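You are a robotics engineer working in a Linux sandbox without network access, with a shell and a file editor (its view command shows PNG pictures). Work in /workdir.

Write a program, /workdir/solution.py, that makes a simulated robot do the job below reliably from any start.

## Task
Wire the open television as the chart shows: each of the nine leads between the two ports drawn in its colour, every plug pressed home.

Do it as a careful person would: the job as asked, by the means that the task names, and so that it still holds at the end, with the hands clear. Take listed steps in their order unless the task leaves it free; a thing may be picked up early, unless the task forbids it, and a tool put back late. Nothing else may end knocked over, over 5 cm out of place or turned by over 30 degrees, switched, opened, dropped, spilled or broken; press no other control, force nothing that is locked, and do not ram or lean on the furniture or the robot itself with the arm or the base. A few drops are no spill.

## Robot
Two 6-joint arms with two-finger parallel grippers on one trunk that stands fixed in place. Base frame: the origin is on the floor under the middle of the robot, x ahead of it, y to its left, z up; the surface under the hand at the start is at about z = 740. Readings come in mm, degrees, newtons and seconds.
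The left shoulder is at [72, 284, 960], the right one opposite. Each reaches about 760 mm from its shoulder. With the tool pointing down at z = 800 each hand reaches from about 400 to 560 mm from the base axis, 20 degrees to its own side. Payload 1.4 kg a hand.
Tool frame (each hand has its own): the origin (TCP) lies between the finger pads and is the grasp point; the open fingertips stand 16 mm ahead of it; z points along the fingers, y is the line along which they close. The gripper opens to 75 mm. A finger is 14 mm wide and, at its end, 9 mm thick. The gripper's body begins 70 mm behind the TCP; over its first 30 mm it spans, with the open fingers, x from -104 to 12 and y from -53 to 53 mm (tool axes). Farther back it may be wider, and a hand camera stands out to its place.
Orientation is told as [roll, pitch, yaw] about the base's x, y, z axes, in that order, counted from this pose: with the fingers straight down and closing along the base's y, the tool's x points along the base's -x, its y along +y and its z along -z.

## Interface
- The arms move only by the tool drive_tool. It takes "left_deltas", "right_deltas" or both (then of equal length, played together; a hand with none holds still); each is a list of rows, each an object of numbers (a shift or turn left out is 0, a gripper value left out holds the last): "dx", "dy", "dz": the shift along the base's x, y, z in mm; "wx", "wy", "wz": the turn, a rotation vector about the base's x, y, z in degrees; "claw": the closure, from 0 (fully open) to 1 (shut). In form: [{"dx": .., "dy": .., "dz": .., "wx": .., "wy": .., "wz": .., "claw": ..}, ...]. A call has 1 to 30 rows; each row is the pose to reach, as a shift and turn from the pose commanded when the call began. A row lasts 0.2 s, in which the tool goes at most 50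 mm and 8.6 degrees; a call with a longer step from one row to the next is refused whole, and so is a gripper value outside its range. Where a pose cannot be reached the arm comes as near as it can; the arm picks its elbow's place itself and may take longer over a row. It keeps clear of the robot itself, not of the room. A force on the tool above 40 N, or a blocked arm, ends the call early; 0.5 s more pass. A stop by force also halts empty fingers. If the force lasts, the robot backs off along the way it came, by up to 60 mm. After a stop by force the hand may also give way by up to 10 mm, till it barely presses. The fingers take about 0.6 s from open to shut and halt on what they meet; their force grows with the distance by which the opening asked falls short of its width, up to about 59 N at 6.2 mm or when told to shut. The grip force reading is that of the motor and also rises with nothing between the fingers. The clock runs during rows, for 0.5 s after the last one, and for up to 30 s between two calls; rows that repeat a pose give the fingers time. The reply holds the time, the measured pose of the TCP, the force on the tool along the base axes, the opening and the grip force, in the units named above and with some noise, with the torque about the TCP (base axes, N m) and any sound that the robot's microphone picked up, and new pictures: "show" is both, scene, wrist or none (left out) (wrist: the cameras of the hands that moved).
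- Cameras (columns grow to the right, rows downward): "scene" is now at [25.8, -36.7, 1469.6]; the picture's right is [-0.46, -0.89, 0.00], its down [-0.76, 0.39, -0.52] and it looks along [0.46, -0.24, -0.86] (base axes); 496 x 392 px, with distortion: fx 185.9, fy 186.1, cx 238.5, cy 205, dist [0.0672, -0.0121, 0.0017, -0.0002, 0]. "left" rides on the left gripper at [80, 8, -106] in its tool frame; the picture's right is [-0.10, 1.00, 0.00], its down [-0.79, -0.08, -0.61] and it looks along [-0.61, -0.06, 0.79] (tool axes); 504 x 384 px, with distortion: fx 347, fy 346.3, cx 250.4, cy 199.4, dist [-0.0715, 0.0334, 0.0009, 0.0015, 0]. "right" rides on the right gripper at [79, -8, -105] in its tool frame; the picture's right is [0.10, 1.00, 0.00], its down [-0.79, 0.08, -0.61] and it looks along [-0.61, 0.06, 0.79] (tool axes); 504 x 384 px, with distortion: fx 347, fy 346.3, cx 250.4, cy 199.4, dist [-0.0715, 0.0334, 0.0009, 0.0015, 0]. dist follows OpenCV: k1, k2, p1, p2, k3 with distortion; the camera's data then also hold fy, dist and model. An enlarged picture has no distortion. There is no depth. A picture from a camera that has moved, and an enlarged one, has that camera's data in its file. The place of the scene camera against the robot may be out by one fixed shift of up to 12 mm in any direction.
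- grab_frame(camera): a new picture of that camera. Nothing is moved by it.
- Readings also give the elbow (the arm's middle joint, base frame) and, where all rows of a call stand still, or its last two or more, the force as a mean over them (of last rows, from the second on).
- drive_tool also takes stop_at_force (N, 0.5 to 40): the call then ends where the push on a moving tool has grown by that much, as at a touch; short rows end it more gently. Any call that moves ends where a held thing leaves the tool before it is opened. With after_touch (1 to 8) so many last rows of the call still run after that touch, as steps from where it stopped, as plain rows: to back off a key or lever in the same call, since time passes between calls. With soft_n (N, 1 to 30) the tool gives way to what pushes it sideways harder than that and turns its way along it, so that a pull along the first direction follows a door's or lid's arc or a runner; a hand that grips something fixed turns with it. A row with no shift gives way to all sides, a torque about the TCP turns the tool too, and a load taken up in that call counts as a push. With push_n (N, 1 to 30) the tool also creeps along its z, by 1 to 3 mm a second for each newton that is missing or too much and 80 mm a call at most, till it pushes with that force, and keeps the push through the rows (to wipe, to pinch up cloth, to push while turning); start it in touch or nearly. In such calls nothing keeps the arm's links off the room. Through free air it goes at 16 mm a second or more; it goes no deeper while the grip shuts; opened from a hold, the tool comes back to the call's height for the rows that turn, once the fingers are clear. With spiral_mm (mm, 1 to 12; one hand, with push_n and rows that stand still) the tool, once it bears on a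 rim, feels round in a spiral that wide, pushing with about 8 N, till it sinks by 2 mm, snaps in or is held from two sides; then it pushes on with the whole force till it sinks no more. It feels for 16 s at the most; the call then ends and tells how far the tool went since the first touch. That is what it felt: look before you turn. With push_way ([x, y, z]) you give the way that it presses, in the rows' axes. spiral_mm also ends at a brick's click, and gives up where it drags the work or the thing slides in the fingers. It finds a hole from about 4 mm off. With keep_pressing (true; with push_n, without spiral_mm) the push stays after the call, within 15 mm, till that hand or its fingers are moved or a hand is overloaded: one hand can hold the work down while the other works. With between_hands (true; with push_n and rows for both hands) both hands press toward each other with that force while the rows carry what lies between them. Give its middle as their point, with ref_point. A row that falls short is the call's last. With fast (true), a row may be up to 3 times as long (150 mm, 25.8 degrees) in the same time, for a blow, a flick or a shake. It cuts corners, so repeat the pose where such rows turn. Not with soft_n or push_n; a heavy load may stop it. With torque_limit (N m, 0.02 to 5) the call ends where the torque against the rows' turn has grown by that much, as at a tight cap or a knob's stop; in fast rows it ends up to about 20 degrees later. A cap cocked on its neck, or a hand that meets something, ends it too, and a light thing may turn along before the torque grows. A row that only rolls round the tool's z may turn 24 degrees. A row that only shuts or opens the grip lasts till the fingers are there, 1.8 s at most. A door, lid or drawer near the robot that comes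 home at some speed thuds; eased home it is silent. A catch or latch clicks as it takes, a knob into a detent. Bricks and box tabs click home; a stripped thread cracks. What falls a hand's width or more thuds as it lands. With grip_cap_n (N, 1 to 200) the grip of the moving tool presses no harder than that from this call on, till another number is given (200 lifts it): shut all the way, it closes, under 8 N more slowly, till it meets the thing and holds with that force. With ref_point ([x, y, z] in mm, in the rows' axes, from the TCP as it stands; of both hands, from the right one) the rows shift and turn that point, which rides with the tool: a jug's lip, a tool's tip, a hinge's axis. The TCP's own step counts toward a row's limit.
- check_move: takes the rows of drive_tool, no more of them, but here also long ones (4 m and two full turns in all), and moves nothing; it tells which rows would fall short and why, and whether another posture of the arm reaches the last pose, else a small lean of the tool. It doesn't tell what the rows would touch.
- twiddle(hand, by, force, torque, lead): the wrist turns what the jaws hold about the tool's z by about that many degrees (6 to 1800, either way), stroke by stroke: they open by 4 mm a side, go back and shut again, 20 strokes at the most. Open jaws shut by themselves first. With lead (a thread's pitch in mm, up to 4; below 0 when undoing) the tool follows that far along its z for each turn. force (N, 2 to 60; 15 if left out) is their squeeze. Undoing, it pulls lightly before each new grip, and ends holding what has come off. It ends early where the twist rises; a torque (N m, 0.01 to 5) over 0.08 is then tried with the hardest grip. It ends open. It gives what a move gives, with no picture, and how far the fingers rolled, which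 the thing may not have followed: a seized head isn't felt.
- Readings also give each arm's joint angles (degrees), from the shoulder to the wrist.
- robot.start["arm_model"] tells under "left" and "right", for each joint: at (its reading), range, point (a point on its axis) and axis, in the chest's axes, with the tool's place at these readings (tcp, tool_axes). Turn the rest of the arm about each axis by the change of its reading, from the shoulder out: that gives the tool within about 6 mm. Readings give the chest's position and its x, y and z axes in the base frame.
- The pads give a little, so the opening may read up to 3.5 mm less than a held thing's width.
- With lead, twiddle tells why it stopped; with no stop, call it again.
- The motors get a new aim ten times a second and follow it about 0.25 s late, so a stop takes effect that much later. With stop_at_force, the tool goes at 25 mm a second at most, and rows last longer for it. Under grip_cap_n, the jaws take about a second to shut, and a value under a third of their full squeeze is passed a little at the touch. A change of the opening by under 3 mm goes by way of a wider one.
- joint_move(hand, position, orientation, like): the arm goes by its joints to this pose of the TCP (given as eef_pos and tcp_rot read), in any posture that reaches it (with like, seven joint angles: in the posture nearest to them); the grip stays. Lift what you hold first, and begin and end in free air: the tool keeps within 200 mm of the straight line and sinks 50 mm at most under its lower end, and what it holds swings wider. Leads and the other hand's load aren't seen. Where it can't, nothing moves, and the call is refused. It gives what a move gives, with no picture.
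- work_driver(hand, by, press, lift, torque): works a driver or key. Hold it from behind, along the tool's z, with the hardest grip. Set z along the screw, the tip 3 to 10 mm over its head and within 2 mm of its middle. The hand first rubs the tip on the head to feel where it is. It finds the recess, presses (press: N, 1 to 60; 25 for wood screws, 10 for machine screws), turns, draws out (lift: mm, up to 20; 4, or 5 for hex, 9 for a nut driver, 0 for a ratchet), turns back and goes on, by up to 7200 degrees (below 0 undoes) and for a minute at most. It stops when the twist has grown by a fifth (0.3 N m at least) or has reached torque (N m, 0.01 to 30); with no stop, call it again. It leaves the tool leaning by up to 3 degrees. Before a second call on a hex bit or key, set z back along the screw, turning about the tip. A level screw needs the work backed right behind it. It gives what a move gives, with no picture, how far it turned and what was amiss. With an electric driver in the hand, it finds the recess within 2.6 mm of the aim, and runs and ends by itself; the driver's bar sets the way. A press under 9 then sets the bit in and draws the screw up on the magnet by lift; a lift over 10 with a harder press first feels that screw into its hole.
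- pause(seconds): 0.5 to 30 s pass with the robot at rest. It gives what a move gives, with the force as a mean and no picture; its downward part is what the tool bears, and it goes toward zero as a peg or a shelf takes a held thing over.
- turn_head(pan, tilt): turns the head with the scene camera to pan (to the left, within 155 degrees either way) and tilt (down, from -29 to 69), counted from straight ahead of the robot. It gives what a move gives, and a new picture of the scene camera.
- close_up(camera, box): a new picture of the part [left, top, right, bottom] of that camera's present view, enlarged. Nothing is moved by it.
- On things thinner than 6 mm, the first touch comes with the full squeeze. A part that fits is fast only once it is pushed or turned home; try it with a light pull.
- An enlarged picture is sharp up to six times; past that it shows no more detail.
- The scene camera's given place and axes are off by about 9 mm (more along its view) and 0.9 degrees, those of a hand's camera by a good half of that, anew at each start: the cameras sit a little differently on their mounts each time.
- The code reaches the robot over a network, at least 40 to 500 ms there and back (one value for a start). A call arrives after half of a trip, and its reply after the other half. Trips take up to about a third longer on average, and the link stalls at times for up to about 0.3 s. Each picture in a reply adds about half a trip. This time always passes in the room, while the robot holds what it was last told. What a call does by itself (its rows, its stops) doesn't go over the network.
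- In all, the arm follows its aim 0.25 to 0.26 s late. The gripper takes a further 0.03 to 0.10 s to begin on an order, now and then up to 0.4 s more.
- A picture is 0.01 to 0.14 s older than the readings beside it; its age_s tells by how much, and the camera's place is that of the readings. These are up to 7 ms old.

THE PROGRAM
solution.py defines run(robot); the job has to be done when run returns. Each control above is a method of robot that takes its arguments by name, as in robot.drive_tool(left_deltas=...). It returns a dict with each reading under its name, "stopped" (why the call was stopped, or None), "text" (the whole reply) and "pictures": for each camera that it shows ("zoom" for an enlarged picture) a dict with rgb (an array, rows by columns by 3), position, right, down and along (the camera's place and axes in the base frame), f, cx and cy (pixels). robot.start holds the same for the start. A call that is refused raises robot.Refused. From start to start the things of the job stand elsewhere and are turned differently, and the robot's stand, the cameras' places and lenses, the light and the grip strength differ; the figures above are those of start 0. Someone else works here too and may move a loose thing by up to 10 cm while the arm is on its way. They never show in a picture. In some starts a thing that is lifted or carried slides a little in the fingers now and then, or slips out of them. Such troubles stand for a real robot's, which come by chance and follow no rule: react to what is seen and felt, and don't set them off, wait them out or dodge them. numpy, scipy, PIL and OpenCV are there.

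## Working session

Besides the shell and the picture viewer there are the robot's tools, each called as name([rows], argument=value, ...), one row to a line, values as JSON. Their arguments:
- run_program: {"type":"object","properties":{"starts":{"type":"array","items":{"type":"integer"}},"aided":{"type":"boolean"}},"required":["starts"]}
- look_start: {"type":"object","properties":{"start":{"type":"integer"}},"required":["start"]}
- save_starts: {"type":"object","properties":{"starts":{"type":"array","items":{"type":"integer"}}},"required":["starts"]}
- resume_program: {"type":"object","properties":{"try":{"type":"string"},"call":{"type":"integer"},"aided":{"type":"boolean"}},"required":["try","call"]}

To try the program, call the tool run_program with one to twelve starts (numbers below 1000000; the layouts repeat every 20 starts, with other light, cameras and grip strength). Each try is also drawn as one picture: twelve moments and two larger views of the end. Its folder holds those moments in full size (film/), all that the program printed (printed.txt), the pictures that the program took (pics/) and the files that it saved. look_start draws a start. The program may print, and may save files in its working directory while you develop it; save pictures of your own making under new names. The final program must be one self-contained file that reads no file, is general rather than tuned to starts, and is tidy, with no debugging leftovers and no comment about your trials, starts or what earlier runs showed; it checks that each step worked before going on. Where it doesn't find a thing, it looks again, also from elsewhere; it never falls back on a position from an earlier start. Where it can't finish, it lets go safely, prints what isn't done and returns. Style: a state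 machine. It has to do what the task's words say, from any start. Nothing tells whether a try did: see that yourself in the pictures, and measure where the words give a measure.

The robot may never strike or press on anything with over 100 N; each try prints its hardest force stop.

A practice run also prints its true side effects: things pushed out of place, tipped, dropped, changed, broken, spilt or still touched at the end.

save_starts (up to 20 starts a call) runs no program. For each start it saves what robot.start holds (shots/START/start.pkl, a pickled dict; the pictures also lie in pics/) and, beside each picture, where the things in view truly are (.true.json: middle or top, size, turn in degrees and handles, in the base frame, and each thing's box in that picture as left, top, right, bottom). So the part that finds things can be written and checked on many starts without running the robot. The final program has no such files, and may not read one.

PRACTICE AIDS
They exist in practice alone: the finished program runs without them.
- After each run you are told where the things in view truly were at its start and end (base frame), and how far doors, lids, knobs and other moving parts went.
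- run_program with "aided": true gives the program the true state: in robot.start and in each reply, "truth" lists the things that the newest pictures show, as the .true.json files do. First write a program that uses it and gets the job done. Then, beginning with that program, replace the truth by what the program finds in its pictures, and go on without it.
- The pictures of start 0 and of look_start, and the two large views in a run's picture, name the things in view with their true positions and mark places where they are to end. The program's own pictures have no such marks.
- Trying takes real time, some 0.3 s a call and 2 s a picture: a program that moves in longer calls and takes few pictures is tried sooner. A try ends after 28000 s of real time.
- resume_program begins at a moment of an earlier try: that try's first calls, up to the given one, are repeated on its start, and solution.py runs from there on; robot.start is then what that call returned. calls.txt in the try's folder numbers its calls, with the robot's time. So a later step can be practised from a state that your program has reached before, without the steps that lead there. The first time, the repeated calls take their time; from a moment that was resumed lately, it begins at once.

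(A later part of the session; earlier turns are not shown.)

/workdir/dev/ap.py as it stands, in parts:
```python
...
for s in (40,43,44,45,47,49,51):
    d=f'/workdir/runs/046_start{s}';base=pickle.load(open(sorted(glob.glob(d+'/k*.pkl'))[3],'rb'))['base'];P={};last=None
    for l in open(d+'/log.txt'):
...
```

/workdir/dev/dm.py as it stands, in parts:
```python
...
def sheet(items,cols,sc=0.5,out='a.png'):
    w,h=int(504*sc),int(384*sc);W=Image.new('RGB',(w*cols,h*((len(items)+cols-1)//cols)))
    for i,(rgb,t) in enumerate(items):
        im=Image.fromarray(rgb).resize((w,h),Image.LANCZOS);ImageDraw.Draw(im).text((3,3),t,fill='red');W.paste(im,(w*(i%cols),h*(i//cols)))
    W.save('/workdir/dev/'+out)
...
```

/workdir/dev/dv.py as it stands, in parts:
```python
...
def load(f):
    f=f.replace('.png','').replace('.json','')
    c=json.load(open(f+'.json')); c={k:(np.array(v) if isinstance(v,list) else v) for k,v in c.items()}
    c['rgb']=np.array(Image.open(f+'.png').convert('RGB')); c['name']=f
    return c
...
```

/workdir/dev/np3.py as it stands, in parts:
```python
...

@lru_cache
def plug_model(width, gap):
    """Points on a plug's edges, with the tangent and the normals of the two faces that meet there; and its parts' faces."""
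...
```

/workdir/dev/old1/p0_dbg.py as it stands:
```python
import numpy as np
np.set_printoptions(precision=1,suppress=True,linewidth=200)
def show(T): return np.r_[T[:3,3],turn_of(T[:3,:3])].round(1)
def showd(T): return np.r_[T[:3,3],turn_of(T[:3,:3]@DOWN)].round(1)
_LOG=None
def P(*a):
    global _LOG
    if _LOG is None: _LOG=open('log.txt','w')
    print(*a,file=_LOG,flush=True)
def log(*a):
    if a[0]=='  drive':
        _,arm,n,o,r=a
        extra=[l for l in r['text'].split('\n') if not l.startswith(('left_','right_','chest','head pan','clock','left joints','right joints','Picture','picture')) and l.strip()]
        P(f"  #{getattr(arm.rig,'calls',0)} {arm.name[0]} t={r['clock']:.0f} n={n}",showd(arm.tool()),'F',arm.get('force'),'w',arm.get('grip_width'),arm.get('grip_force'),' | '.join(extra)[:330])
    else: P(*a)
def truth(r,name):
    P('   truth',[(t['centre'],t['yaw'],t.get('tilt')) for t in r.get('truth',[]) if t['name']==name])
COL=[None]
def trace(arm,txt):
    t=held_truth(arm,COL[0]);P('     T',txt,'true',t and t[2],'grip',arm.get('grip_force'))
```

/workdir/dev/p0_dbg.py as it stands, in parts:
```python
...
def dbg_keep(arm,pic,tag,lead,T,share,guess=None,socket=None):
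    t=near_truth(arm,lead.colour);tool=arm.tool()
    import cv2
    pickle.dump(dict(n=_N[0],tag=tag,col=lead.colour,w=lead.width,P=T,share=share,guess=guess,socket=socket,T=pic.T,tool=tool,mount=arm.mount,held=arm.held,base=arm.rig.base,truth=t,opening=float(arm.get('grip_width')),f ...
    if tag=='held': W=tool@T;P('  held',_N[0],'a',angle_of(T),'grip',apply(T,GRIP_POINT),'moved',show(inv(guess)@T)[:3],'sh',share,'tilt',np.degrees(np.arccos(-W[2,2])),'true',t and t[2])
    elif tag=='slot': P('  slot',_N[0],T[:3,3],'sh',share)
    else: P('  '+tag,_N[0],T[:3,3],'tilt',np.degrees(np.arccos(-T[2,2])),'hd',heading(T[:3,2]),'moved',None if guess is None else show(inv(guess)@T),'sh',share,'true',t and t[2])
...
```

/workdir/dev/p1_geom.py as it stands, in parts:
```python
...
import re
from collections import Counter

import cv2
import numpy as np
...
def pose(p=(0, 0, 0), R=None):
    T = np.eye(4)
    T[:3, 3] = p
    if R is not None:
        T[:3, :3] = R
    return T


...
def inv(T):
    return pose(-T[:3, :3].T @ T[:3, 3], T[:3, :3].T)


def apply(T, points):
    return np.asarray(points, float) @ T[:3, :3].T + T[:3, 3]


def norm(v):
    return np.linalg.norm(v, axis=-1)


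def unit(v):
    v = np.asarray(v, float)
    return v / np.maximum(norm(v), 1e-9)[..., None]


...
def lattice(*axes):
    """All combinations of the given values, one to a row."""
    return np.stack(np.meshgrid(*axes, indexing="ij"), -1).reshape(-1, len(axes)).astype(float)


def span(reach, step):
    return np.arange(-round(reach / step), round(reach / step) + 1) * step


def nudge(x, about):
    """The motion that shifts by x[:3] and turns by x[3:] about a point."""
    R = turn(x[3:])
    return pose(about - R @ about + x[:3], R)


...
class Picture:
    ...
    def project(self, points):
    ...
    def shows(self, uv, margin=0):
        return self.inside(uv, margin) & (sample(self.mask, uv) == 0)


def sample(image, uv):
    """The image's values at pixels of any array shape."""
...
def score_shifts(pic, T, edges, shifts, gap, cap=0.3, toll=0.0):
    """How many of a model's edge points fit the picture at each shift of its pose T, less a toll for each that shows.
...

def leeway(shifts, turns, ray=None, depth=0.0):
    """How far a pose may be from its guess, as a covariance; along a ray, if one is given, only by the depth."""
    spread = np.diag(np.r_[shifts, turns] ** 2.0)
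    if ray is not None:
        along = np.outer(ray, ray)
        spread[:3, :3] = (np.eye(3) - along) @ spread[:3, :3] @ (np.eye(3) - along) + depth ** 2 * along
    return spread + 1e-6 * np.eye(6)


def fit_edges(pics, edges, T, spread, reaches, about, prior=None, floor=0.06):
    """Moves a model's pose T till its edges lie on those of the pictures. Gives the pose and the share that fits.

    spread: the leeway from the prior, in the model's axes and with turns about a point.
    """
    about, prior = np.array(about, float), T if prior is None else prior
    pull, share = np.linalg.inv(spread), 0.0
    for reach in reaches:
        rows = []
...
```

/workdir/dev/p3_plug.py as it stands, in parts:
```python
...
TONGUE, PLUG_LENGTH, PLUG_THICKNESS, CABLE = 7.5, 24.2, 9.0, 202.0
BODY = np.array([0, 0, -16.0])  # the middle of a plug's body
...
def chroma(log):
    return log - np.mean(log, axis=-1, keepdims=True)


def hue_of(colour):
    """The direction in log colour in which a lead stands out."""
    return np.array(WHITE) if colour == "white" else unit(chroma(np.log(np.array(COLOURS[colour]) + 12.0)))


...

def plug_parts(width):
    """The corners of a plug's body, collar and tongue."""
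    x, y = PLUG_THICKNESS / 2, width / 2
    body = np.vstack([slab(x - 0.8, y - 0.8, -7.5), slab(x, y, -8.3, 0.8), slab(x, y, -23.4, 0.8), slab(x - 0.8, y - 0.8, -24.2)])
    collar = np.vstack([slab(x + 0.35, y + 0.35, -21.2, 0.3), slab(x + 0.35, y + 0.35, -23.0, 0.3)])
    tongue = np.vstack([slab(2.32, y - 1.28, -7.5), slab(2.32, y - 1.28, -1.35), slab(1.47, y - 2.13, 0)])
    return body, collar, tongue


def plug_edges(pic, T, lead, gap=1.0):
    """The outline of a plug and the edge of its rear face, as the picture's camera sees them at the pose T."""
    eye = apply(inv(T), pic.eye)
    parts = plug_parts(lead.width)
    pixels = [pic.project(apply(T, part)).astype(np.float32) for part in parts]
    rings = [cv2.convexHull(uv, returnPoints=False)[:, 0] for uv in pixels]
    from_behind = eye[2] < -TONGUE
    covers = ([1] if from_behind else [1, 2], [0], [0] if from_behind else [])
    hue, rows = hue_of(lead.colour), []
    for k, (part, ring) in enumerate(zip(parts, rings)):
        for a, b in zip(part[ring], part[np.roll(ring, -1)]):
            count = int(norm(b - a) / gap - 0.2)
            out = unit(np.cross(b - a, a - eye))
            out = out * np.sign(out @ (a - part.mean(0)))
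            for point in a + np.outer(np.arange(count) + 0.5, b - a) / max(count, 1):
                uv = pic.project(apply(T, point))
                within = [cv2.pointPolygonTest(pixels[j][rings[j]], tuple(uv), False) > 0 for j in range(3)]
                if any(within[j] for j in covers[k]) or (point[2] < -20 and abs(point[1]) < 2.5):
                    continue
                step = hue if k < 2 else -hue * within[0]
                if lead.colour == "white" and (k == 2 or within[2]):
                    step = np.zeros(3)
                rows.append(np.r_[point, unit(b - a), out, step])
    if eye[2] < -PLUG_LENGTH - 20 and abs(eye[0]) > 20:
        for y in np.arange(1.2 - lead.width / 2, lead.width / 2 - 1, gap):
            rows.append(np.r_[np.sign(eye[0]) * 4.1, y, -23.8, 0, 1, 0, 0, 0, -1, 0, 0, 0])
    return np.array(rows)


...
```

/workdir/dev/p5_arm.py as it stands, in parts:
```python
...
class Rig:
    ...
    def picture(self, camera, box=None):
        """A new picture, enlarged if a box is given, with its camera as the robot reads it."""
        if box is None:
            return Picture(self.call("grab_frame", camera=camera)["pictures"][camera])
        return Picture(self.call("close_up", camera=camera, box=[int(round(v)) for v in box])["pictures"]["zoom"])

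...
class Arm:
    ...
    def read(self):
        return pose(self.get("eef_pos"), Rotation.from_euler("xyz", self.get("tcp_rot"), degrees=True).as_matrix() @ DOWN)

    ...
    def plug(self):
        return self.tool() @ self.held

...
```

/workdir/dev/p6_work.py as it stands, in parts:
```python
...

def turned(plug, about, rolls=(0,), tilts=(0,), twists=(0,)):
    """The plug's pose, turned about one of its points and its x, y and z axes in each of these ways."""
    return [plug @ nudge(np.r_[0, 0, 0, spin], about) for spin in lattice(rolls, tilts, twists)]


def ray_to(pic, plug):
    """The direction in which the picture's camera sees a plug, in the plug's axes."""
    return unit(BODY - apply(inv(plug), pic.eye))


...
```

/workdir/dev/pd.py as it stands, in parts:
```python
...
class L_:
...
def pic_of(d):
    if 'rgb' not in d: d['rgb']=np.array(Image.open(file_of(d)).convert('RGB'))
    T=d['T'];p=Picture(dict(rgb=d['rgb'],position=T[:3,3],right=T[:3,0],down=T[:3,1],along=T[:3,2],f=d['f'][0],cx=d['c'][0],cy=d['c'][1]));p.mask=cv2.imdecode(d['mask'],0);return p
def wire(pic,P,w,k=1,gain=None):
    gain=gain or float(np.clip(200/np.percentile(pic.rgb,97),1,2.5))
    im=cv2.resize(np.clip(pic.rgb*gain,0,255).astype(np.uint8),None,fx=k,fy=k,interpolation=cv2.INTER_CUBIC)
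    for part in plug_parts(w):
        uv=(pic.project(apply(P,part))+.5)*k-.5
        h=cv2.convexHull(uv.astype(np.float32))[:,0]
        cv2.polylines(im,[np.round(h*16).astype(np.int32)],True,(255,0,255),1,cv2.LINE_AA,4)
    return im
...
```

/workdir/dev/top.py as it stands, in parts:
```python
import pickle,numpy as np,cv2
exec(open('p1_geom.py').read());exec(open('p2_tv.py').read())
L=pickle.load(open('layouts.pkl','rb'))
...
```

```bash
cd /workdir/dev; mkdir -p old5; cp p[0-8]_*.py old5/; python - <<'E'
import re
def sub(f,a,b,n=1):
    s=open(f).read();assert s.count(a)>=1,(f,a);open(f,'w').write(s.replace(a,b,n))
def between(f,a,b,new):
    s=open(f).read();i=s.index(a);j=s.index(b,i) if b else len(s);open(f,'w').write(s[:i]+new+s[j:])

sub('p1_geom.py','from collections import Counter\n','from collections import Counter\nfrom functools import lru_cache\n')
between('p1_geom.py','def leeway','def fit_edges','''def leeway(shifts, turns, ray=None, depth=0.0, spin=0.0):
    """How far a pose may be from its guess, as a covariance.

    If a ray is given, it may shift along it only by the depth, and turn about it by the spin more.
    """
    spread = np.diag(np.r_[shifts, turns] ** 2.0)
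    if ray is not None:
        along = np.outer(ray, ray)
        spread[:3, :3] = (np.eye(3) - along) @ spread[:3, :3] @ (np.eye(3) - along) + depth ** 2 * along
        spread[3:, 3:] += spin ** 2 * along
    return spread + 1e-6 * np.eye(6)


''')
sub('p3_plug.py','def plug_parts','@lru_cache\ndef plug_parts')
between('p3_plug.py','def plug_edges',None,'''def within(ring, uv):
    """Which pixels lie inside a convex ring of pixels."""
    side, to = np.roll(ring, -1, 0) - ring, uv[:, None] - ring
    cross = side[:, 0] * to[..., 1] - side[:, 1] * to[..., 0]
    return (cross > 0).all(1) | (cross < 0).all(1)


def plug_edges(pic, T, lead, gap=1.0):
    """The outline of a plug and the edge of its rear face, as the picture's camera sees them at the pose T."""
    eye = apply(inv(T), pic.eye)
    rings = [part[cv2.convexHull(np.float32(pic.project(apply(T, part))), returnPoints=False)[:, 0]] for part in plug_parts(lead.width)]
    outlines = [pic.project(apply(T, ring)) for ring in rings]
    from_behind = eye[2] < -TONGUE
    covers = ([1] if from_behind else [1, 2], [0], [0] if from_behind else [])
    hue, rows = hue_of(lead.colour), []
    for k, ring in enumerate(rings):
        sides = np.roll(ring, -1, 0) - ring
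        outs = unit(np.cross(sides, ring - eye))
        outs *= np.sign((outs * (ring - ring.mean(0))).sum(1))[:, None]
        counts = (norm(sides) / gap - 0.2).astype(int)
        on = np.repeat(np.arange(len(ring)), counts)
        along = (np.arange(len(on)) - (np.cumsum(counts) - counts)[on] + 0.5) / counts[on]
        points = ring[on] + along[:, None] * sides[on]
        inside = np.array([within(outline, pic.project(apply(T, points))) for outline in outlines])
        steps = np.outer(np.ones(len(on)) if k < 2 else -1.0 * inside[0], hue)
        if lead.colour == "white":
            steps[inside[2] | (k == 2)] = 0
        at_cable = (points[:, 2] < -20) & (abs(points[:, 1]) < 2.5)
        rows += list(np.hstack([points, unit(sides)[on], outs[on], steps])[~inside[covers[k]].any(0) & ~at_cable])
    if eye[2] < -PLUG_LENGTH - 20 and abs(eye[0]) > 20:
        for y in np.arange(1.2 - lead.width / 2, lead.width / 2 - 1, gap):
            rows.append([np.sign(eye[0]) * 4.1, y, -23.8, 0, 1, 0, 0, 0, -1, 0, 0, 0])
    return np.array(rows)


def coloured(pic, T, lead):
    """How much of a plug's body at the pose T has the lead's hue in the picture."""
    uv = pic.project(apply(T, lattice([0], span(lead.width / 2 - 1.5, 1), np.arange(-22, -9))))
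    tint = chroma(sample(pic.log, uv[pic.shows(uv)]))
    fits = norm(tint) < 0.2 if lead.colour == "white" else tint @ hue_of(lead.colour) > np.maximum(0.75 * norm(tint), 0.1)
    return fits.sum() / max(len(fits), 1)


def turned(plug, about, rolls=(0,), tilts=(0,), twists=(0,)):
    """The plug's pose, turned about one of its points and its x, y and z axes in each of these ways."""
    return [plug @ nudge(np.r_[0, 0, 0, spin], about) for spin in lattice(rolls, tilts, twists)]


def fit_plug(pics, lead, guesses, shifts, spread, steps=(0, 0, 0)):
    """Tries each pose at each shift in pictures from one place, and refines the best. Gives the pose and its fit (0 to 1).

    steps: by how much the best are also tried turned to both sides about each axis.
    """
    scale = pics[0].f[0] / norm(guesses[0][:3, 3] - pics[0].eye)

    def best_of(poses, shifts, gap, count):
        ranked = []
        for T in poses:
            edges = plug_edges(pics[0], T, lead, gap)
            score = np.mean([score_shifts(pic, T, edges, shifts, max(0.5 * gap * scale, 1.2), 0.2, 0.3) for pic in pics], 0)
            T = pose(shifts[score.argmax()]) @ T
            ranked.append((score.max() * min(coloured(pics[0], T, lead) + 0.3, 1), T))
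        return sorted(ranked, key=lambda item: -item[0])[:count]

    fits, near = [], lattice(span(1.5, 0.5), span(1.5, 0.5), [0]) @ pics[0].T[:3, :3].T
    for _, start in best_of(guesses, shifts, 1.5, 4):
        if any(steps):
            start = best_of(turned(start, BODY, *[sorted({-step, 0, step}) for step in steps]), near, 1.0, 1)[0][1]
        T = start
        for reach in (1.2, 0.7, 0.35):
            edges = plug_edges(pics[0], T, lead)
            T, share = fit_edges(pics, edges, T, spread, [max(round(reach * scale), 2)] * 2, BODY, start, 0.04)
        fits.append((best_of([T], np.zeros((1, 3)), 0.5, 1)[0][0], T, share * min(coloured(pics[0], T, lead) / 0.6, 1)))
    return max(fits, key=lambda fit: fit[0])[1:]
''')
between('p6_work.py','def turned(','def ray_to','')
sub('p0_dbg.py',"mask=cv2.imencode('.png',pic.mask)[1])","mask=cv2.imencode('.png',pic.mask)[1],jpg=cv2.imencode('.jpg',pic.rgb,[cv2.IMWRITE_JPEG_QUALITY,96,cv2.IMWRITE_JPEG_SAMPLING_FACTOR,cv2.IMWRITE_JPEG_SAMPLING_FACTOR_444])[1])")
sub('pd.py',"    if 'rgb' not in d: d['rgb']=","    if 'jpg' in d: d['rgb']=cv2.imdecode(d['jpg'],1)\n    if 'rgb' not in d: d['rgb']=")
E
cat > t5.py <<'E'
from pd import *
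import time
cases=[(42,1287),(42,1291),(43,31),(43,406),(43,408),(44,135),(44,137),(45,1312),(47,195),(51,156),(51,283),(52,250),(52,252),(53,354),(53,401),(53,403),(59,163),(59,165)]
it=[]
for s,n in cases:
    d=f'/workdir/runs/046_start{s}'
    try: r=pickle.load(open(d+f'/k{n:04d}close.pkl','rb'))
    except Exception: continue
    r['dir']=d;pic=pic_of(r);lead=L_(r['col'],r['w']);plug=r['guess'];first=abs(plug[0,3]-64)<1e-6
    t=time.time();reach=24 if first else 5
    shifts=lattice(span(reach,reach/13),span(reach,reach/13),[0])
    g=turned(plug,np.zeros(3),span(10,10),span(30,10),span(30,15)) if first else turned(plug,np.zeros(3),[0],span(10,10),span(12,12))
    T,sh=fit_plug([pic],lead,g,shifts,leeway((6,6,6),(4,5,6),unit(BODY-apply(inv(plug),pic.eye)),1.0),(4,4,6))
    it.append((wire(pic,T,r['w']),f"{s} {n} {r['share']:.2f}>{sh:.2f} t{np.degrees(np.arccos(-T[2,2])):.0f}/{r['truth'] and r['truth'][2]} {time.time()-t:.1f}s"))
sheet(it,6,0.52)
E
python t5.py
```

```text
(no output)
```

View /workdir/dev/a.png

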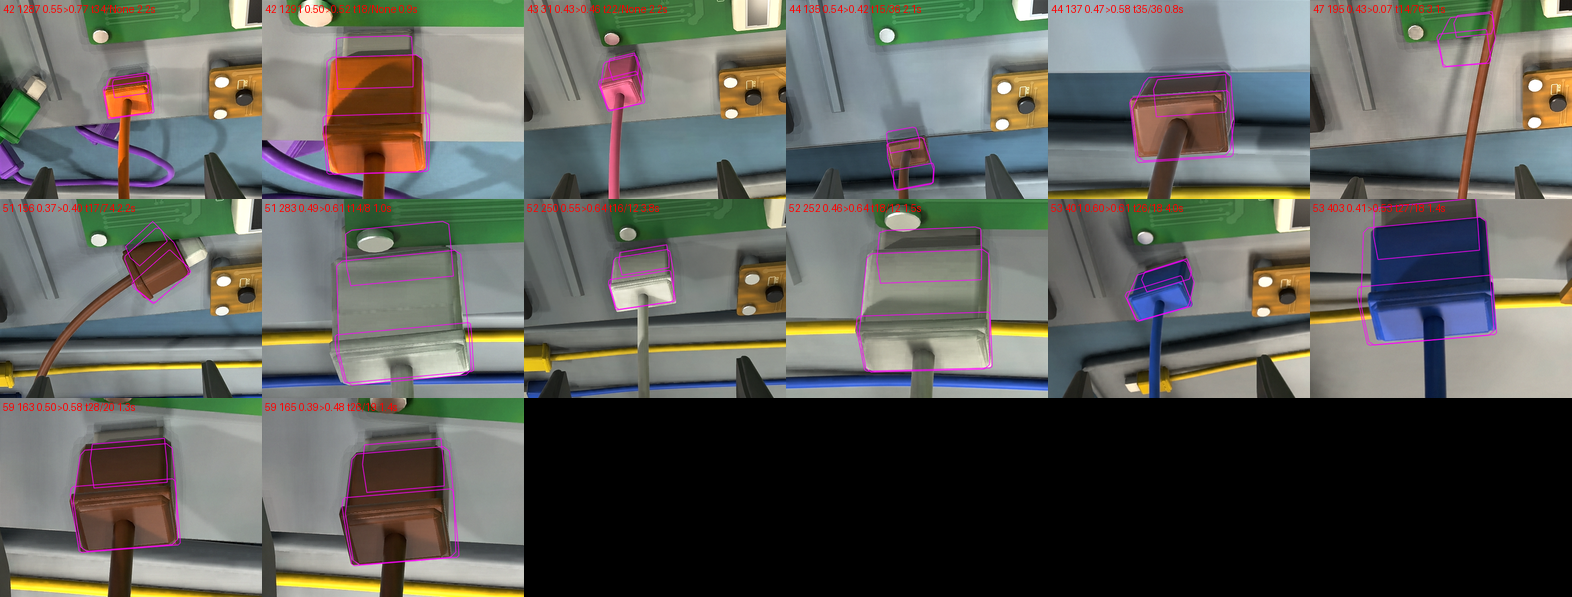

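```bash
cd /workdir/dev; ls; wc -l p[0-8]_*.py; cat mk.sh; cat p0_*.py; cat p1_*.py
```

```text
a.png
all.py
ap.py
b.png
ba0.pkl
ba0.py
ba1.pkl
ba1.py
boxes.py
boxes.txt
clut.py
dm.py
dv.py
e1.py
e10.py
e11.py
e12.py
e13.py
e14.py
e15.py
e16.py
e17.py
e18.py
e19.py
e2.py
e20.py
e21.py
e22.py
e22lib.py
e23.py
e24.py
e25.py
e26.py
e27.py
e28.py
e29.py
e3.py
e30.py
e31.py
e32.py
e4.py
e5.py
e6.py
e7.py
e8.py
e9.py
ecommon.py
el2.py
elas.py
etools.py
ev.py
ev2.py
fake.py
ff.py
fill.py
fing.py
fing2.py
fitrect.py
g.py
hd.py
held.py
held2.py
ho.py
ho2.py
hplan.py
kin0.py
lay.py
layouts.pkl
lg.sh
lib.py
m.py
m0.png
m12.png
m18.png
m6.png
mk.sh
mont.py
mt.py
np3.py
old1
old2
old3
old4
old5
old_p3.py
ortho.py
ov.py
p0_dbg.py
p1_geom.py
p2_tv.py
p3_plug.py
p4_hand.py
p5_arm.py
p6_work.py
p7_job.py
p8_dbg.py
pd.py
plate.pkl
plate.py
plate2.py
plot.py
pops.py
reach.py
reach2.py
reg.pkl
reg.py
sets040.pkl
sg.py
sh.py
shape.py
st.py
t.py
t1.py
t2.py
t3.py
t4.py
t5.py
top.py
v.sh
x1.py
x2.py
zv.py
   43 p0_dbg.py
  275 p1_geom.py
  138 p2_tv.py
  224 p3_plug.py
  102 p4_hand.py
  225 p5_arm.py
  285 p6_work.py
  264 p7_job.py
    6 p8_dbg.py
 1562 total
#!/bin/bash
cd /workdir/dev; cat p[0-8]_*.py "$@" > ../solution.py; python -c "import ast;ast.parse(open('../solution.py').read())"
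import numpy as np,pickle
np.set_printoptions(precision=1,suppress=True,linewidth=200)
def show(T): return np.r_[T[:3,3],turn_of(T[:3,:3])].round(1)
def showd(T): return np.r_[T[:3,3],turn_of(T[:3,:3]@DOWN)].round(1)
_LOG=None;_N=[0];_TRUTH=[[]]
def P(*a):
    global _LOG
    if _LOG is None: _LOG=open('log.txt','w')
    print(*[round(float(v),2) if isinstance(v,(float,np.floating)) else v for v in a],file=_LOG,flush=True)
def log(*a):
    if a[0]=='  drive':
        _,arm,n,o,r=a
        extra=[l for l in r['text'].split('\n') if not l.startswith(('left_','right_','chest','head pan','clock','left joints','right joints','Picture','picture','force stops so far')) and l.strip()]
        P(f"  #{_N[0]} {arm.name[0]} t={r['clock']:.0f} n={n}",showd(arm.tool()),'F',arm.get('force'),'w',arm.get('grip_width'),' | '.join(extra)[:330])
    else: P(*a)
def trs(col): return [(np.round(t['centre'],1).tolist(),t['yaw'],t.get('tilt')) for t in _TRUTH[0] if t['name']==col+' plug']
def near_truth(arm,col):
    ts=trs(col);p=arm.read()[:3,3]
    return min(ts,key=lambda t:norm(t[0]-p)) if ts else None
def dbg_truth(rig,lead,tag): P('  truth',tag,trs(lead.colour))
def dbg_keep(arm,pic,tag,lead,T,share,guess=None,socket=None):
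    t=near_truth(arm,lead.colour);tool=arm.tool()
    import cv2
    pickle.dump(dict(n=_N[0],tag=tag,col=lead.colour,w=lead.width,P=T,share=share,guess=guess,socket=socket,T=pic.T,tool=tool,mount=arm.mount,held=arm.held,base=arm.rig.base,truth=t,opening=float(arm.get('grip_width')),f=pic.f,c=pic.c,mask=cv2.imencode('.png',pic.mask)[1],jpg=cv2.imencode('.jpg',pic.rgb,[cv2.IMWRITE_JPEG_QUALITY,96,cv2.IMWRITE_JPEG_SAMPLING_FACTOR,cv2.IMWRITE_JPEG_SAMPLING_FACTOR_444])[1]),open(f'k{_N[0]:04d}{tag}.pkl','wb'))
    if tag=='held': W=tool@T;P('  held',_N[0],'a',angle_of(T),'grip',apply(T,GRIP_POINT),'moved',show(inv(guess)@T)[:3],'sh',share,'tilt',np.degrees(np.arccos(-W[2,2])),'true',t and t[2])
    elif tag=='slot': P('  slot',_N[0],T[:3,3],'sh',share)
    else: P('  '+tag,_N[0],T[:3,3],'tilt',np.degrees(np.arccos(-T[2,2])),'hd',heading(T[:3,2]),'moved',None if guess is None else show(inv(guess)@T),'sh',share,'true',t and t[2])
def dbg_look(arm,tag,lead,socket):
    pic=arm.look(np.vstack([mouth(socket)+lattice([-9,9],[-13,13],[0]),round_plug(arm.plug(),3)]));dbg_keep(arm,pic,tag,lead,arm.plug(),0,None,socket)
def dbg_over(rig): rig.look(lattice([-40,250],[-250,340],[0]))
ONLY=None
def dbg_choose(job):
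    global _SEED
    _SEED=int(job.rig.robot.start['pictures']['scene']['rgb'].astype(int).sum())
    if ONLY: keep=ONLY(_SEED);job.leads=[l for l in job.leads if l.colour in keep]
    P('base',show(inv(job.rig.base)),'mounts',job.left.mount_share,job.right.mount_share,[l.colour for l in job.leads])
def dbg_seated(arm,lead):
    if arm.name=='left' and lead.seated and norm(arm.tool()[:3,3]-mouth(lead.seated[-1]))<70:
        socket=lead.seated[-1];G=seated_plug(socket);pic=arm.look(round_plug(G,8))
        dbg_keep(arm,pic,'seated',lead,G,0,None,socket)
def dbg_stands(job,pic):
    P('stands',_N[0],dict(job.rig.sounds),' '.join(f"{l.colour[:3]}{s}{'*' if s in l.seated else ''}={stands_in(pic,l,s):.2f}" for l in job.leads for s in l.sockets))
    pickle.dump(dict(T=pic.T,f=pic.f,c=pic.c,n=_N[0],seated={l.colour:list(l.seated) for l in job.leads}),open(f's{_N[0]:04d}.pkl','wb'))
import copy
import re
from collections import Counter
from functools import lru_cache

import cv2
import numpy as np
from scipy.optimize import linear_sum_assignment
from scipy.sparse import coo_matrix
from scipy.sparse.csgraph import dijkstra
from scipy.spatial.transform import Rotation

# ---------------------------------------------------------------- geometry
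# Poses are 4 x 4 matrices; lengths are in mm and angles in degrees.

UP = np.array([0.0, 0.0, 1.0])


def pose(p=(0, 0, 0), R=None):
    T = np.eye(4)
    T[:3, 3] = p
    if R is not None:
        T[:3, :3] = R
    return T


def turn(vector):
    """The rotation matrix of a rotation vector."""
    return Rotation.from_rotvec(np.radians(vector)).as_matrix()


def turn_of(R):
    return np.degrees(Rotation.from_matrix(R).as_rotvec())


def rx(a):
    c, s = np.cos(np.radians(a)), np.sin(np.radians(a))
    return np.array([[1, 0, 0], [0, c, -s], [0, s, c]])


def ry(a):
    c, s = np.cos(np.radians(a)), np.sin(np.radians(a))
    return np.array([[c, 0, s], [0, 1, 0], [-s, 0, c]])


def rz(a):
    c, s = np.cos(np.radians(a)), np.sin(np.radians(a))
    return np.array([[c, -s, 0], [s, c, 0], [0, 0, 1]])


def inv(T):
    return pose(-T[:3, :3].T @ T[:3, 3], T[:3, :3].T)


def apply(T, points):
    return np.asarray(points, float) @ T[:3, :3].T + T[:3, 3]


def norm(v):
    return np.linalg.norm(v, axis=-1)


def unit(v):
    v = np.asarray(v, float)
    return v / np.maximum(norm(v), 1e-9)[..., None]


def heading(v):
    return np.degrees(np.arctan2(v[1], v[0]))


def wrap(a):
    return (a + 180) % 360 - 180


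def lattice(*axes):
    """All combinations of the given values, one to a row."""
    return np.stack(np.meshgrid(*axes, indexing="ij"), -1).reshape(-1, len(axes)).astype(float)


def span(reach, step):
    return np.arange(-round(reach / step), round(reach / step) + 1) * step


def nudge(x, about):
    """The motion that shifts by x[:3] and turns by x[3:] about a point."""
    R = turn(x[3:])
    return pose(about - R @ about + x[:3], R)


def lifted(T, height):
    return pose(height * UP) @ T


def backed(T, distance):
    return T @ pose(-distance * UP)


def blend(a, b, k):
    """The pose that lies the share k of the way from a to b."""
    return pose((1 - k) * a[:3, 3] + k * b[:3, 3], turn(k * turn_of(b[:3, :3] @ a[:3, :3].T)) @ a[:3, :3])


class Picture:
    """A picture with its camera, whose pose is T."""

    def __init__(self, data):
        self.rgb = np.asarray(data["rgb"])
        self.size = np.array(self.rgb.shape[1::-1])
        axes = np.column_stack([data["right"], data["down"], data["along"]])
        self.T = pose(data["position"], Rotation.from_matrix(axes).as_matrix())
        self.f = np.array([data["f"], data.get("fy", data["f"])], float)
        self.c = np.array([data["cx"], data["cy"]], float)
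        self.dist = np.array(data.get("dist", np.zeros(5)), float)
        self.log = np.log(cv2.GaussianBlur(self.rgb.astype(np.float32), (0, 0), 0.7) + 12)
        self.mask = np.zeros(self.rgb.shape[:2], np.uint8)

    @property
    def eye(self):
        return self.T[:3, 3]

    def project(self, points):
        q = (np.asarray(points, float) - self.eye) @ self.T[:3, :3]
        depth = np.maximum(q[..., 2], 1e-3)
        x, y = np.clip(q[..., 0] / depth, -2, 2), np.clip(q[..., 1] / depth, -2, 2)
        if self.dist.any():
            k1, k2, p1, p2, k3 = self.dist
            r = x * x + y * y
            g = 1 + r * (k1 + r * (k2 + r * k3))
            x, y = x * g + 2 * p1 * x * y + p2 * (r + 2 * x * x), y * g + p1 * (r + 2 * y * y) + 2 * p2 * x * y
        return np.stack([x, y], -1) * self.f + self.c

    def rays(self, pixels):
        xy = (np.asarray(pixels, float).reshape(-1, 2) - self.c) / self.f
        if self.dist.any():
            xy = cv2.undistortPointsIter(xy[:, None], np.eye(3), self.dist, None, None, (3, 30, 1e-8))[:, 0]
        return unit(np.c_[xy, np.ones(len(xy))] @ self.T[:3, :3].T)

    def on_plane(self, pixels, frame, z):
        """Where the pixels' rays meet the level z of a frame, in that frame."""
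        eye, rays = apply(inv(frame), self.eye), self.rays(pixels) @ frame[:3, :3]
        return eye + rays * ((z - eye[2]) / np.minimum(rays[:, 2:], -1e-3))

    def inside(self, uv, margin=0):
        return ((uv >= margin) & (uv <= self.size - 1 - margin)).all(-1)

    def hide(self, points, margin=0):
        """Marks what lies behind the convex body of these points as not to be used."""
        hull = cv2.convexHull(np.round(self.project(points)).astype(np.int32))
        cv2.fillConvexPoly(self.mask, hull, 1)
        if margin:
            cv2.polylines(self.mask, [hull], True, 1, 2 * margin)

    def shows(self, uv, margin=0):
        return self.inside(uv, margin) & (sample(self.mask, uv) == 0)


def sample(image, uv):
    """The image's values at pixels of any array shape."""
    flat = np.asarray(uv, np.float32).reshape(-1, 2)
    count, width = len(flat), 1024
    flat = np.concatenate([flat, np.zeros((-count % width or width, 2), np.float32)]).reshape(-1, width, 2)
    out = cv2.remap(image, flat, None, cv2.INTER_LINEAR, borderMode=cv2.BORDER_REPLICATE)
    return out.reshape(-1, *image.shape[2:])[:count].reshape(uv.shape[:-1] + image.shape[2:])


class Edges:
    """Points on a model's edges: place, tangent, outward direction and the step in log colour from outside to inside."""

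    def __init__(self):
        self.rows = []

    def line(self, a, b, out, step, gap, trim=0.0):
        a, b = np.array(a, float), np.array(b, float)
        length = norm(b - a) - 2 * trim
        count = max(int(round(length / gap)), 1)
        for k in range(count):
            along = trim + length * (k + 0.5) / count
            self.rows.append(np.r_[a + unit(b - a) * along, unit(b - a), out, step])

    def rectangle(self, x0, x1, y0, y1, z, step, gap, trim):
        self.line((x0, y0, z), (x0, y1, z), (-1, 0, 0), step, gap, trim)
        self.line((x1, y0, z), (x1, y1, z), (1, 0, 0), step, gap, trim)
        self.line((x0, y0, z), (x1, y0, z), (0, -1, 0), step, gap, trim)
        self.line((x0, y1, z), (x1, y1, z), (0, 1, 0), step, gap, trim)

    def done(self):
        return np.array(self.rows)


def edge_pixels(pic, T, edges):
    """The pixels of a model's edge points and their outward normals in the picture."""
    P = apply(T, edges[:, :3])
    uv = pic.project(P)
    along = unit(pic.project(P + 0.2 * edges[:, 3:6] @ T[:3, :3].T) - uv)
    normal = along[:, ::-1] * [1, -1]
    outward = pic.project(P + 0.2 * edges[:, 6:9] @ T[:3, :3].T) - uv
    return uv, normal * np.where((normal * outward).sum(1) < 0, -1, 1)[:, None]


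def contrast(change, step):
    """How strongly a change of log colour goes the expected way; with a step of zero, any way counts."""
    return np.where(step.any(-1), (change * step).sum(-1), 0.5 * norm(change))


def seek_edges(pic, uv, normal, step, reach):
    """Looks along each normal for the expected colour step. Gives the offset in pixels and the step's strength."""
    offsets = np.arange(-reach - 2, reach + 3.0)
    side = normal[:, None, ::-1] * [1, -1]
    line = uv[:, None] + offsets[None, :, None] * normal[:, None]
    colours = sum(sample(pic.log, line + k * side) for k in (-1, 0, 1)) / 3
    slope = contrast(colours[:, :-2] - colours[:, 2:], step[:, None])
    near = 1 - 0.5 * (offsets[2:-2] / (reach + 1)) ** 2
    peak = (slope[:, 1:-1] >= slope[:, :-2]) & (slope[:, 1:-1] >= slope[:, 2:])
    best = (np.where(peak, np.sqrt(np.maximum(slope[:, 1:-1], 0)), 0) * near).argmax(1)
    rows = np.arange(len(uv))
    a, b, c = slope[rows, best], slope[rows, best + 1], slope[rows, best + 2]
    fine = np.clip(0.5 * (a - c) / np.minimum(a - 2 * b + c, -1e-6), -0.5, 0.5)
    return offsets[best + 2] + fine, np.where(peak[rows, best], b, 0)


def score_shifts(pic, T, edges, shifts, gap, cap=0.3, toll=0.0):
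    """How many of a model's edge points fit the picture at each shift of its pose T, less a toll for each that shows.

    The colours are probed a gap of pixels to both sides, and their contrast counts up to the cap.
    """
    normal = edge_pixels(pic, T, edges)[1]
    uv = pic.project(apply(T, edges[:, :3]) + shifts[:, None])
    change = sample(pic.log, uv - gap * normal) - sample(pic.log, uv + gap * normal)
    return ((np.clip(contrast(change, edges[:, 9:12]) / cap, -1, 1) - toll) * pic.shows(uv)).sum(1)


def leeway(shifts, turns, ray=None, depth=0.0, spin=0.0):
    """How far a pose may be from its guess, as a covariance.

    If a ray is given, it may shift along it only by the depth, and turn about it by the spin more.
    """
    spread = np.diag(np.r_[shifts, turns] ** 2.0)
    if ray is not None:
        along = np.outer(ray, ray)
        spread[:3, :3] = (np.eye(3) - along) @ spread[:3, :3] @ (np.eye(3) - along) + depth ** 2 * along
        spread[3:, 3:] += spin ** 2 * along
    return spread + 1e-6 * np.eye(6)


def fit_edges(pics, edges, T, spread, reaches, about, prior=None, floor=0.06):
    """Moves a model's pose T till its edges lie on those of the pictures. Gives the pose and the share that fits.

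    spread: the leeway from the prior, in the model's axes and with turns about a point.
    """
    about, prior = np.array(about, float), T if prior is None else prior
    pull, share = np.linalg.inv(spread), 0.0
    for reach in reaches:
        rows = []
        for pic in pics:
            uv, normal = edge_pixels(pic, T, edges)
            use = pic.shows(uv, 3)
            if use.any():
                uv, normal, part = uv[use], normal[use], edges[use]
                moved = [pic.project(apply(T @ nudge(d, about), part[:, :3])) for d in 0.05 * np.eye(6)]
                slopes = [((m - uv) * normal).sum(1) / 0.05 for m in moved]
                rows += list(np.column_stack([*seek_edges(pic, uv, normal, part[:, 9:12], reach), *slopes]))
        if len(rows) < 6:
            return T, 0.0
        miss, strength, J = np.split(np.array(rows), [1, 2], axis=1)
        miss, weight = miss[:, 0], np.clip(strength[:, 0] / floor - 1, 0, 1)
        away = inv(prior) @ T
        away = np.r_[apply(away, about) - about, turn_of(away[:3, :3])]
        x, noise = np.zeros(6), max(reach / 2.5, 1.0)
        for scale in (2.0, 1.4, 1.0, 0.7, 0.5, 0.5):
            w = weight / (1 + ((miss - J @ x) / (scale * noise)) ** 2) ** 2 / noise ** 2
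            x = np.linalg.solve(J.T @ (J * w[:, None]) + pull, J.T @ (w * miss) - pull @ away)
        T = T @ nudge(x, about)
        share = float((weight * (abs(miss - J @ x) < 1.5 * noise)).mean())
    return T, share
```

```bash
cd /workdir/dev; cat p2_*.py
```

```text
# ---------------------------------------------------------------- the television
# The set's frame: x away from its speakers' edge, y along that edge, z = 0 at the ports' tops.

BOARD_Z = -11.5
GREEN, AMBER, BLUE = (-0.45, 0.75, -0.3), (0.55, 0.15, -0.7), (-0.55, -0.15, 0.7)
BLACK, WHITE = (-0.33, -0.33, -0.33), (0.33, 0.33, 0.33)
BOARDS = [  # x from, x to, y from, y to, z, colour against the chassis
    (54.2, 184.2, -54, 116, BOARD_Z, GREEN),
    (54, 184.5, 155.8, 306, BOARD_Z, AMBER),
    (201, 229.5, 222.6, 279, BOARD_Z, WHITE),
    (200.5, 230.5, 56, 186, BOARD_Z, GREEN),
    (201.5, 230.3, -69, -19, BOARD_Z, BLUE),
    (92, 176.4, -94, -70, BOARD_Z, AMBER),
    (-17, 9, 62, 114, BOARD_Z, GREEN),
    (-19.2, 19.2, -88.2, 16, -13.5, BLACK),
    (-19.2, 19.2, 153.8, 258, -13.5, BLACK),
    (-16.3, 16.3, 268.5, 324.5, -13.5, BLACK),
]
SOCKETS = np.array([  # x, y and the width of the plug that fits
    (0, 0, 11), (-4, 80, 11), (0, 170, 11), (0, 286, 14), (70, 6, 11), (70, 52, 11),
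    (70, 98, 11), (70, 284, 14), (104, -36, 14), (124, 98, 18), (124, 174, 18), (152, -82, 14),
    (168, -6, 14), (168, 58, 18), (166, 284, 11), (215, -50, 14), (215, 128, 18), (215, 244, 11),
], float)
SLOT_DEPTH, SLOT_PLAY = 5.6, 2.4  # a slot's size along x; how much narrower than its plug's body it is


def board_edges():
    edges = Edges()
    for *outline, colour in BOARDS:
        edges.rectangle(*outline, colour, gap=7, trim=3)
    return edges.done()


def slot_edges(sockets, gap=2.5):
    edges = Edges()
    for x, y, width in sockets:
        a, b = SLOT_DEPTH / 2 + 0.25, (width - SLOT_PLAY) / 2 + 0.25
        edges.rectangle(x - a, x + a, y - b, y + b, 0, BLACK, gap, trim=0.8)
    return edges.done()


SET_MIDDLE = np.array([105, 116, BOARD_Z])
SET_CORNERS = lattice([-35, 245], [-108, 340], [-49, 0])
BOARD_EDGES = board_edges()
SET_EDGES = np.vstack([BOARD_EDGES, slot_edges(SOCKETS)])


def search_set(pic, T, reach, yaws, cell=2.0):
    """Slides and turns the set in its own plane to where the boards' colours fit best. Gives the score and the pose."""
    low, high = np.array([-25.0, -100.0]), np.array([237.0, 330.0])
    shape = tuple(((high - low) / cell).astype(int))
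    model = np.zeros((*shape, 3), np.float32)
    for x0, x1, y0, y1, _, colour in BOARDS:
        (i0, j0), (i1, j1) = np.round((np.array([[x0, y0], [x1, y1]]) - low) / cell).astype(int)
        model[i0:i1, j0:j1] = colour

    def detail(image):
        return cv2.GaussianBlur(image, (0, 0), 1) - cv2.GaussianBlur(image, (0, 0), 5)

    model, pad = detail(model), int(reach / cell)
    i, j = np.meshgrid(np.arange(-pad, shape[0] + pad), np.arange(-pad, shape[1] + pad), indexing="ij")
    grid = np.dstack([low[0] + (i + 0.5) * cell, low[1] + (j + 0.5) * cell, np.full(i.shape, BOARD_Z)])
    best = -np.inf, T
    for yaw in yaws:
        turned = T @ nudge(np.array([0, 0, 0, 0, 0, yaw], float), SET_MIDDLE)
        uv = pic.project(apply(turned, grid))
        seen = pic.shows(uv).astype(np.uint8)
        flat = np.clip(detail(sample(pic.log, uv)), -0.2, 0.2) * cv2.erode(seen, np.ones((5, 5), np.uint8))[..., None]
        score = cv2.matchTemplate(flat, model, cv2.TM_CCORR)
        a, b = np.unravel_index(score.argmax(), score.shape)
        if score[a, b] > best[0]:
            best = score[a, b], turned @ pose([(a - pad) * cell, (b - pad) * cell, 0])
    return best


def locate_set(pic, T, reach, spread):
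    """The set's pose from one picture and a guess T, with the share of its edges that fit."""
    start = search_set(pic, T, reach, span(6, 3))[1] if reach else T
    about = pic.on_plane(pic.c * [1, 0.7], start, 0)[0]
    rough = fit_edges([pic], BOARD_EDGES, start, spread, (12, 8, 5), about)[0]
    return fit_edges([pic], SET_EDGES, rough, spread, (4, 3, 2), about, prior=start)


def find_set(pic):
    """The set's pose in the base frame from a wide picture of the table, with the share of its edges that fit."""
    tries = [search_set(pic, pose([300, 200 * k, 789], rz(45 * k)), 300, span(20, 5), 5.0) for k in (-1, 0, 1)]
    return locate_set(pic, max(tries, key=lambda found: found[0])[1], 0, leeway((20, 20, 4), (1, 1, 5)))


def find_chart(pic):
    """Where the chart's drawing would hang if it were as large as the set, from a wide picture in the set's frame."""
    pic.hide(SET_CORNERS)
    tries = []
    for distance, yaw in lattice(850 * 1.07 ** np.arange(6), [-12, 0, 12]):
        middle = pic.eye + distance * unit(np.array([450, -50, 80]) - pic.eye)
        tries.append(search_set(pic, pose(middle, rz(yaw) @ ry(-60)) @ pose(-SET_MIDDLE), 400, [0], 5.0))
    return max(tries, key=lambda found: found[0])[1]


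def read_chart(pic, T):
    """The two sockets of each colour from an enlarged picture of the chart near the pose T, or None."""
    edges = BOARD_EDGES.copy()
    edges[:, 2] = BOARD_Z
    T, share = fit_edges([pic], edges, T, leeway((30, 30, 80), (12, 12, 8)), (14, 10, 7, 5, 3, 3), SET_MIDDLE)
    spots = np.c_[SOCKETS[:, :2], np.full(len(SOCKETS), BOARD_Z)]
    uv = pic.project(apply(T, spots[:, None] + lattice(span(2, 1), span(3, 1), [0])))
    grey = sample(pic.log, pic.project(apply(T, lattice([36], np.arange(-80, 320, 10), [BOARD_Z]))))
    seen = np.median(sample(pic.log, uv), 1) - chroma(np.median(grey, 0))
    names = list(COLOURS) * 2
    cost = np.array([unlikeness(seen, name) for name in names])
    order = linear_sum_assignment(cost)[1]
    pairs = {name: (order[k], order[k + len(COLOURS)]) for k, name in enumerate(COLOURS)}
    log("chart", share, cost[np.arange(len(names)), order].max())
    if share > 0.6 and pic.inside(uv).all() and all(SOCKETS[a, 2] == SOCKETS[b, 2] for a, b in pairs.values()):
        return pairs
    return None


CHASSIS = (-27, 237, -100, 332, -18)  # x from, x to, y from, y to, top
TRAY_Z = -44.0
PARTS = np.array([  # what stands up from the boards
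    (100, 136, 16, 48, 1), (163, 177, 197, 238, 3), (100, 136, 212, 243, 3), (109, 131, 273, 295, -3),
    (64, 76, 173, 212, 3), (65, 77, 231, 253, -2), (135, 161, -50, -30, -4),
] + [(x - 6.5, x + 6.5, y - w / 2 - 1, y + w / 2 + 1, 0) for x, y, w in SOCKETS])
FLOORS = np.array([CHASSIS] + [board[:5] for board in BOARDS])


def top_of(boxes, points, margin=0.0):
    """The height of the highest box under each point."""
    x, y = np.asarray(points)[..., 0, None], np.asarray(points)[..., 1, None]
    over = (x > boxes[:, 0] - margin) & (x < boxes[:, 1] + margin) & (y > boxes[:, 2] - margin) & (y < boxes[:, 3] + margin)
    return np.where(over, boxes[:, 4], TRAY_Z).max(-1)


def mouth(socket):
    return SOCKETS[socket] * [1, 1, 0]
```

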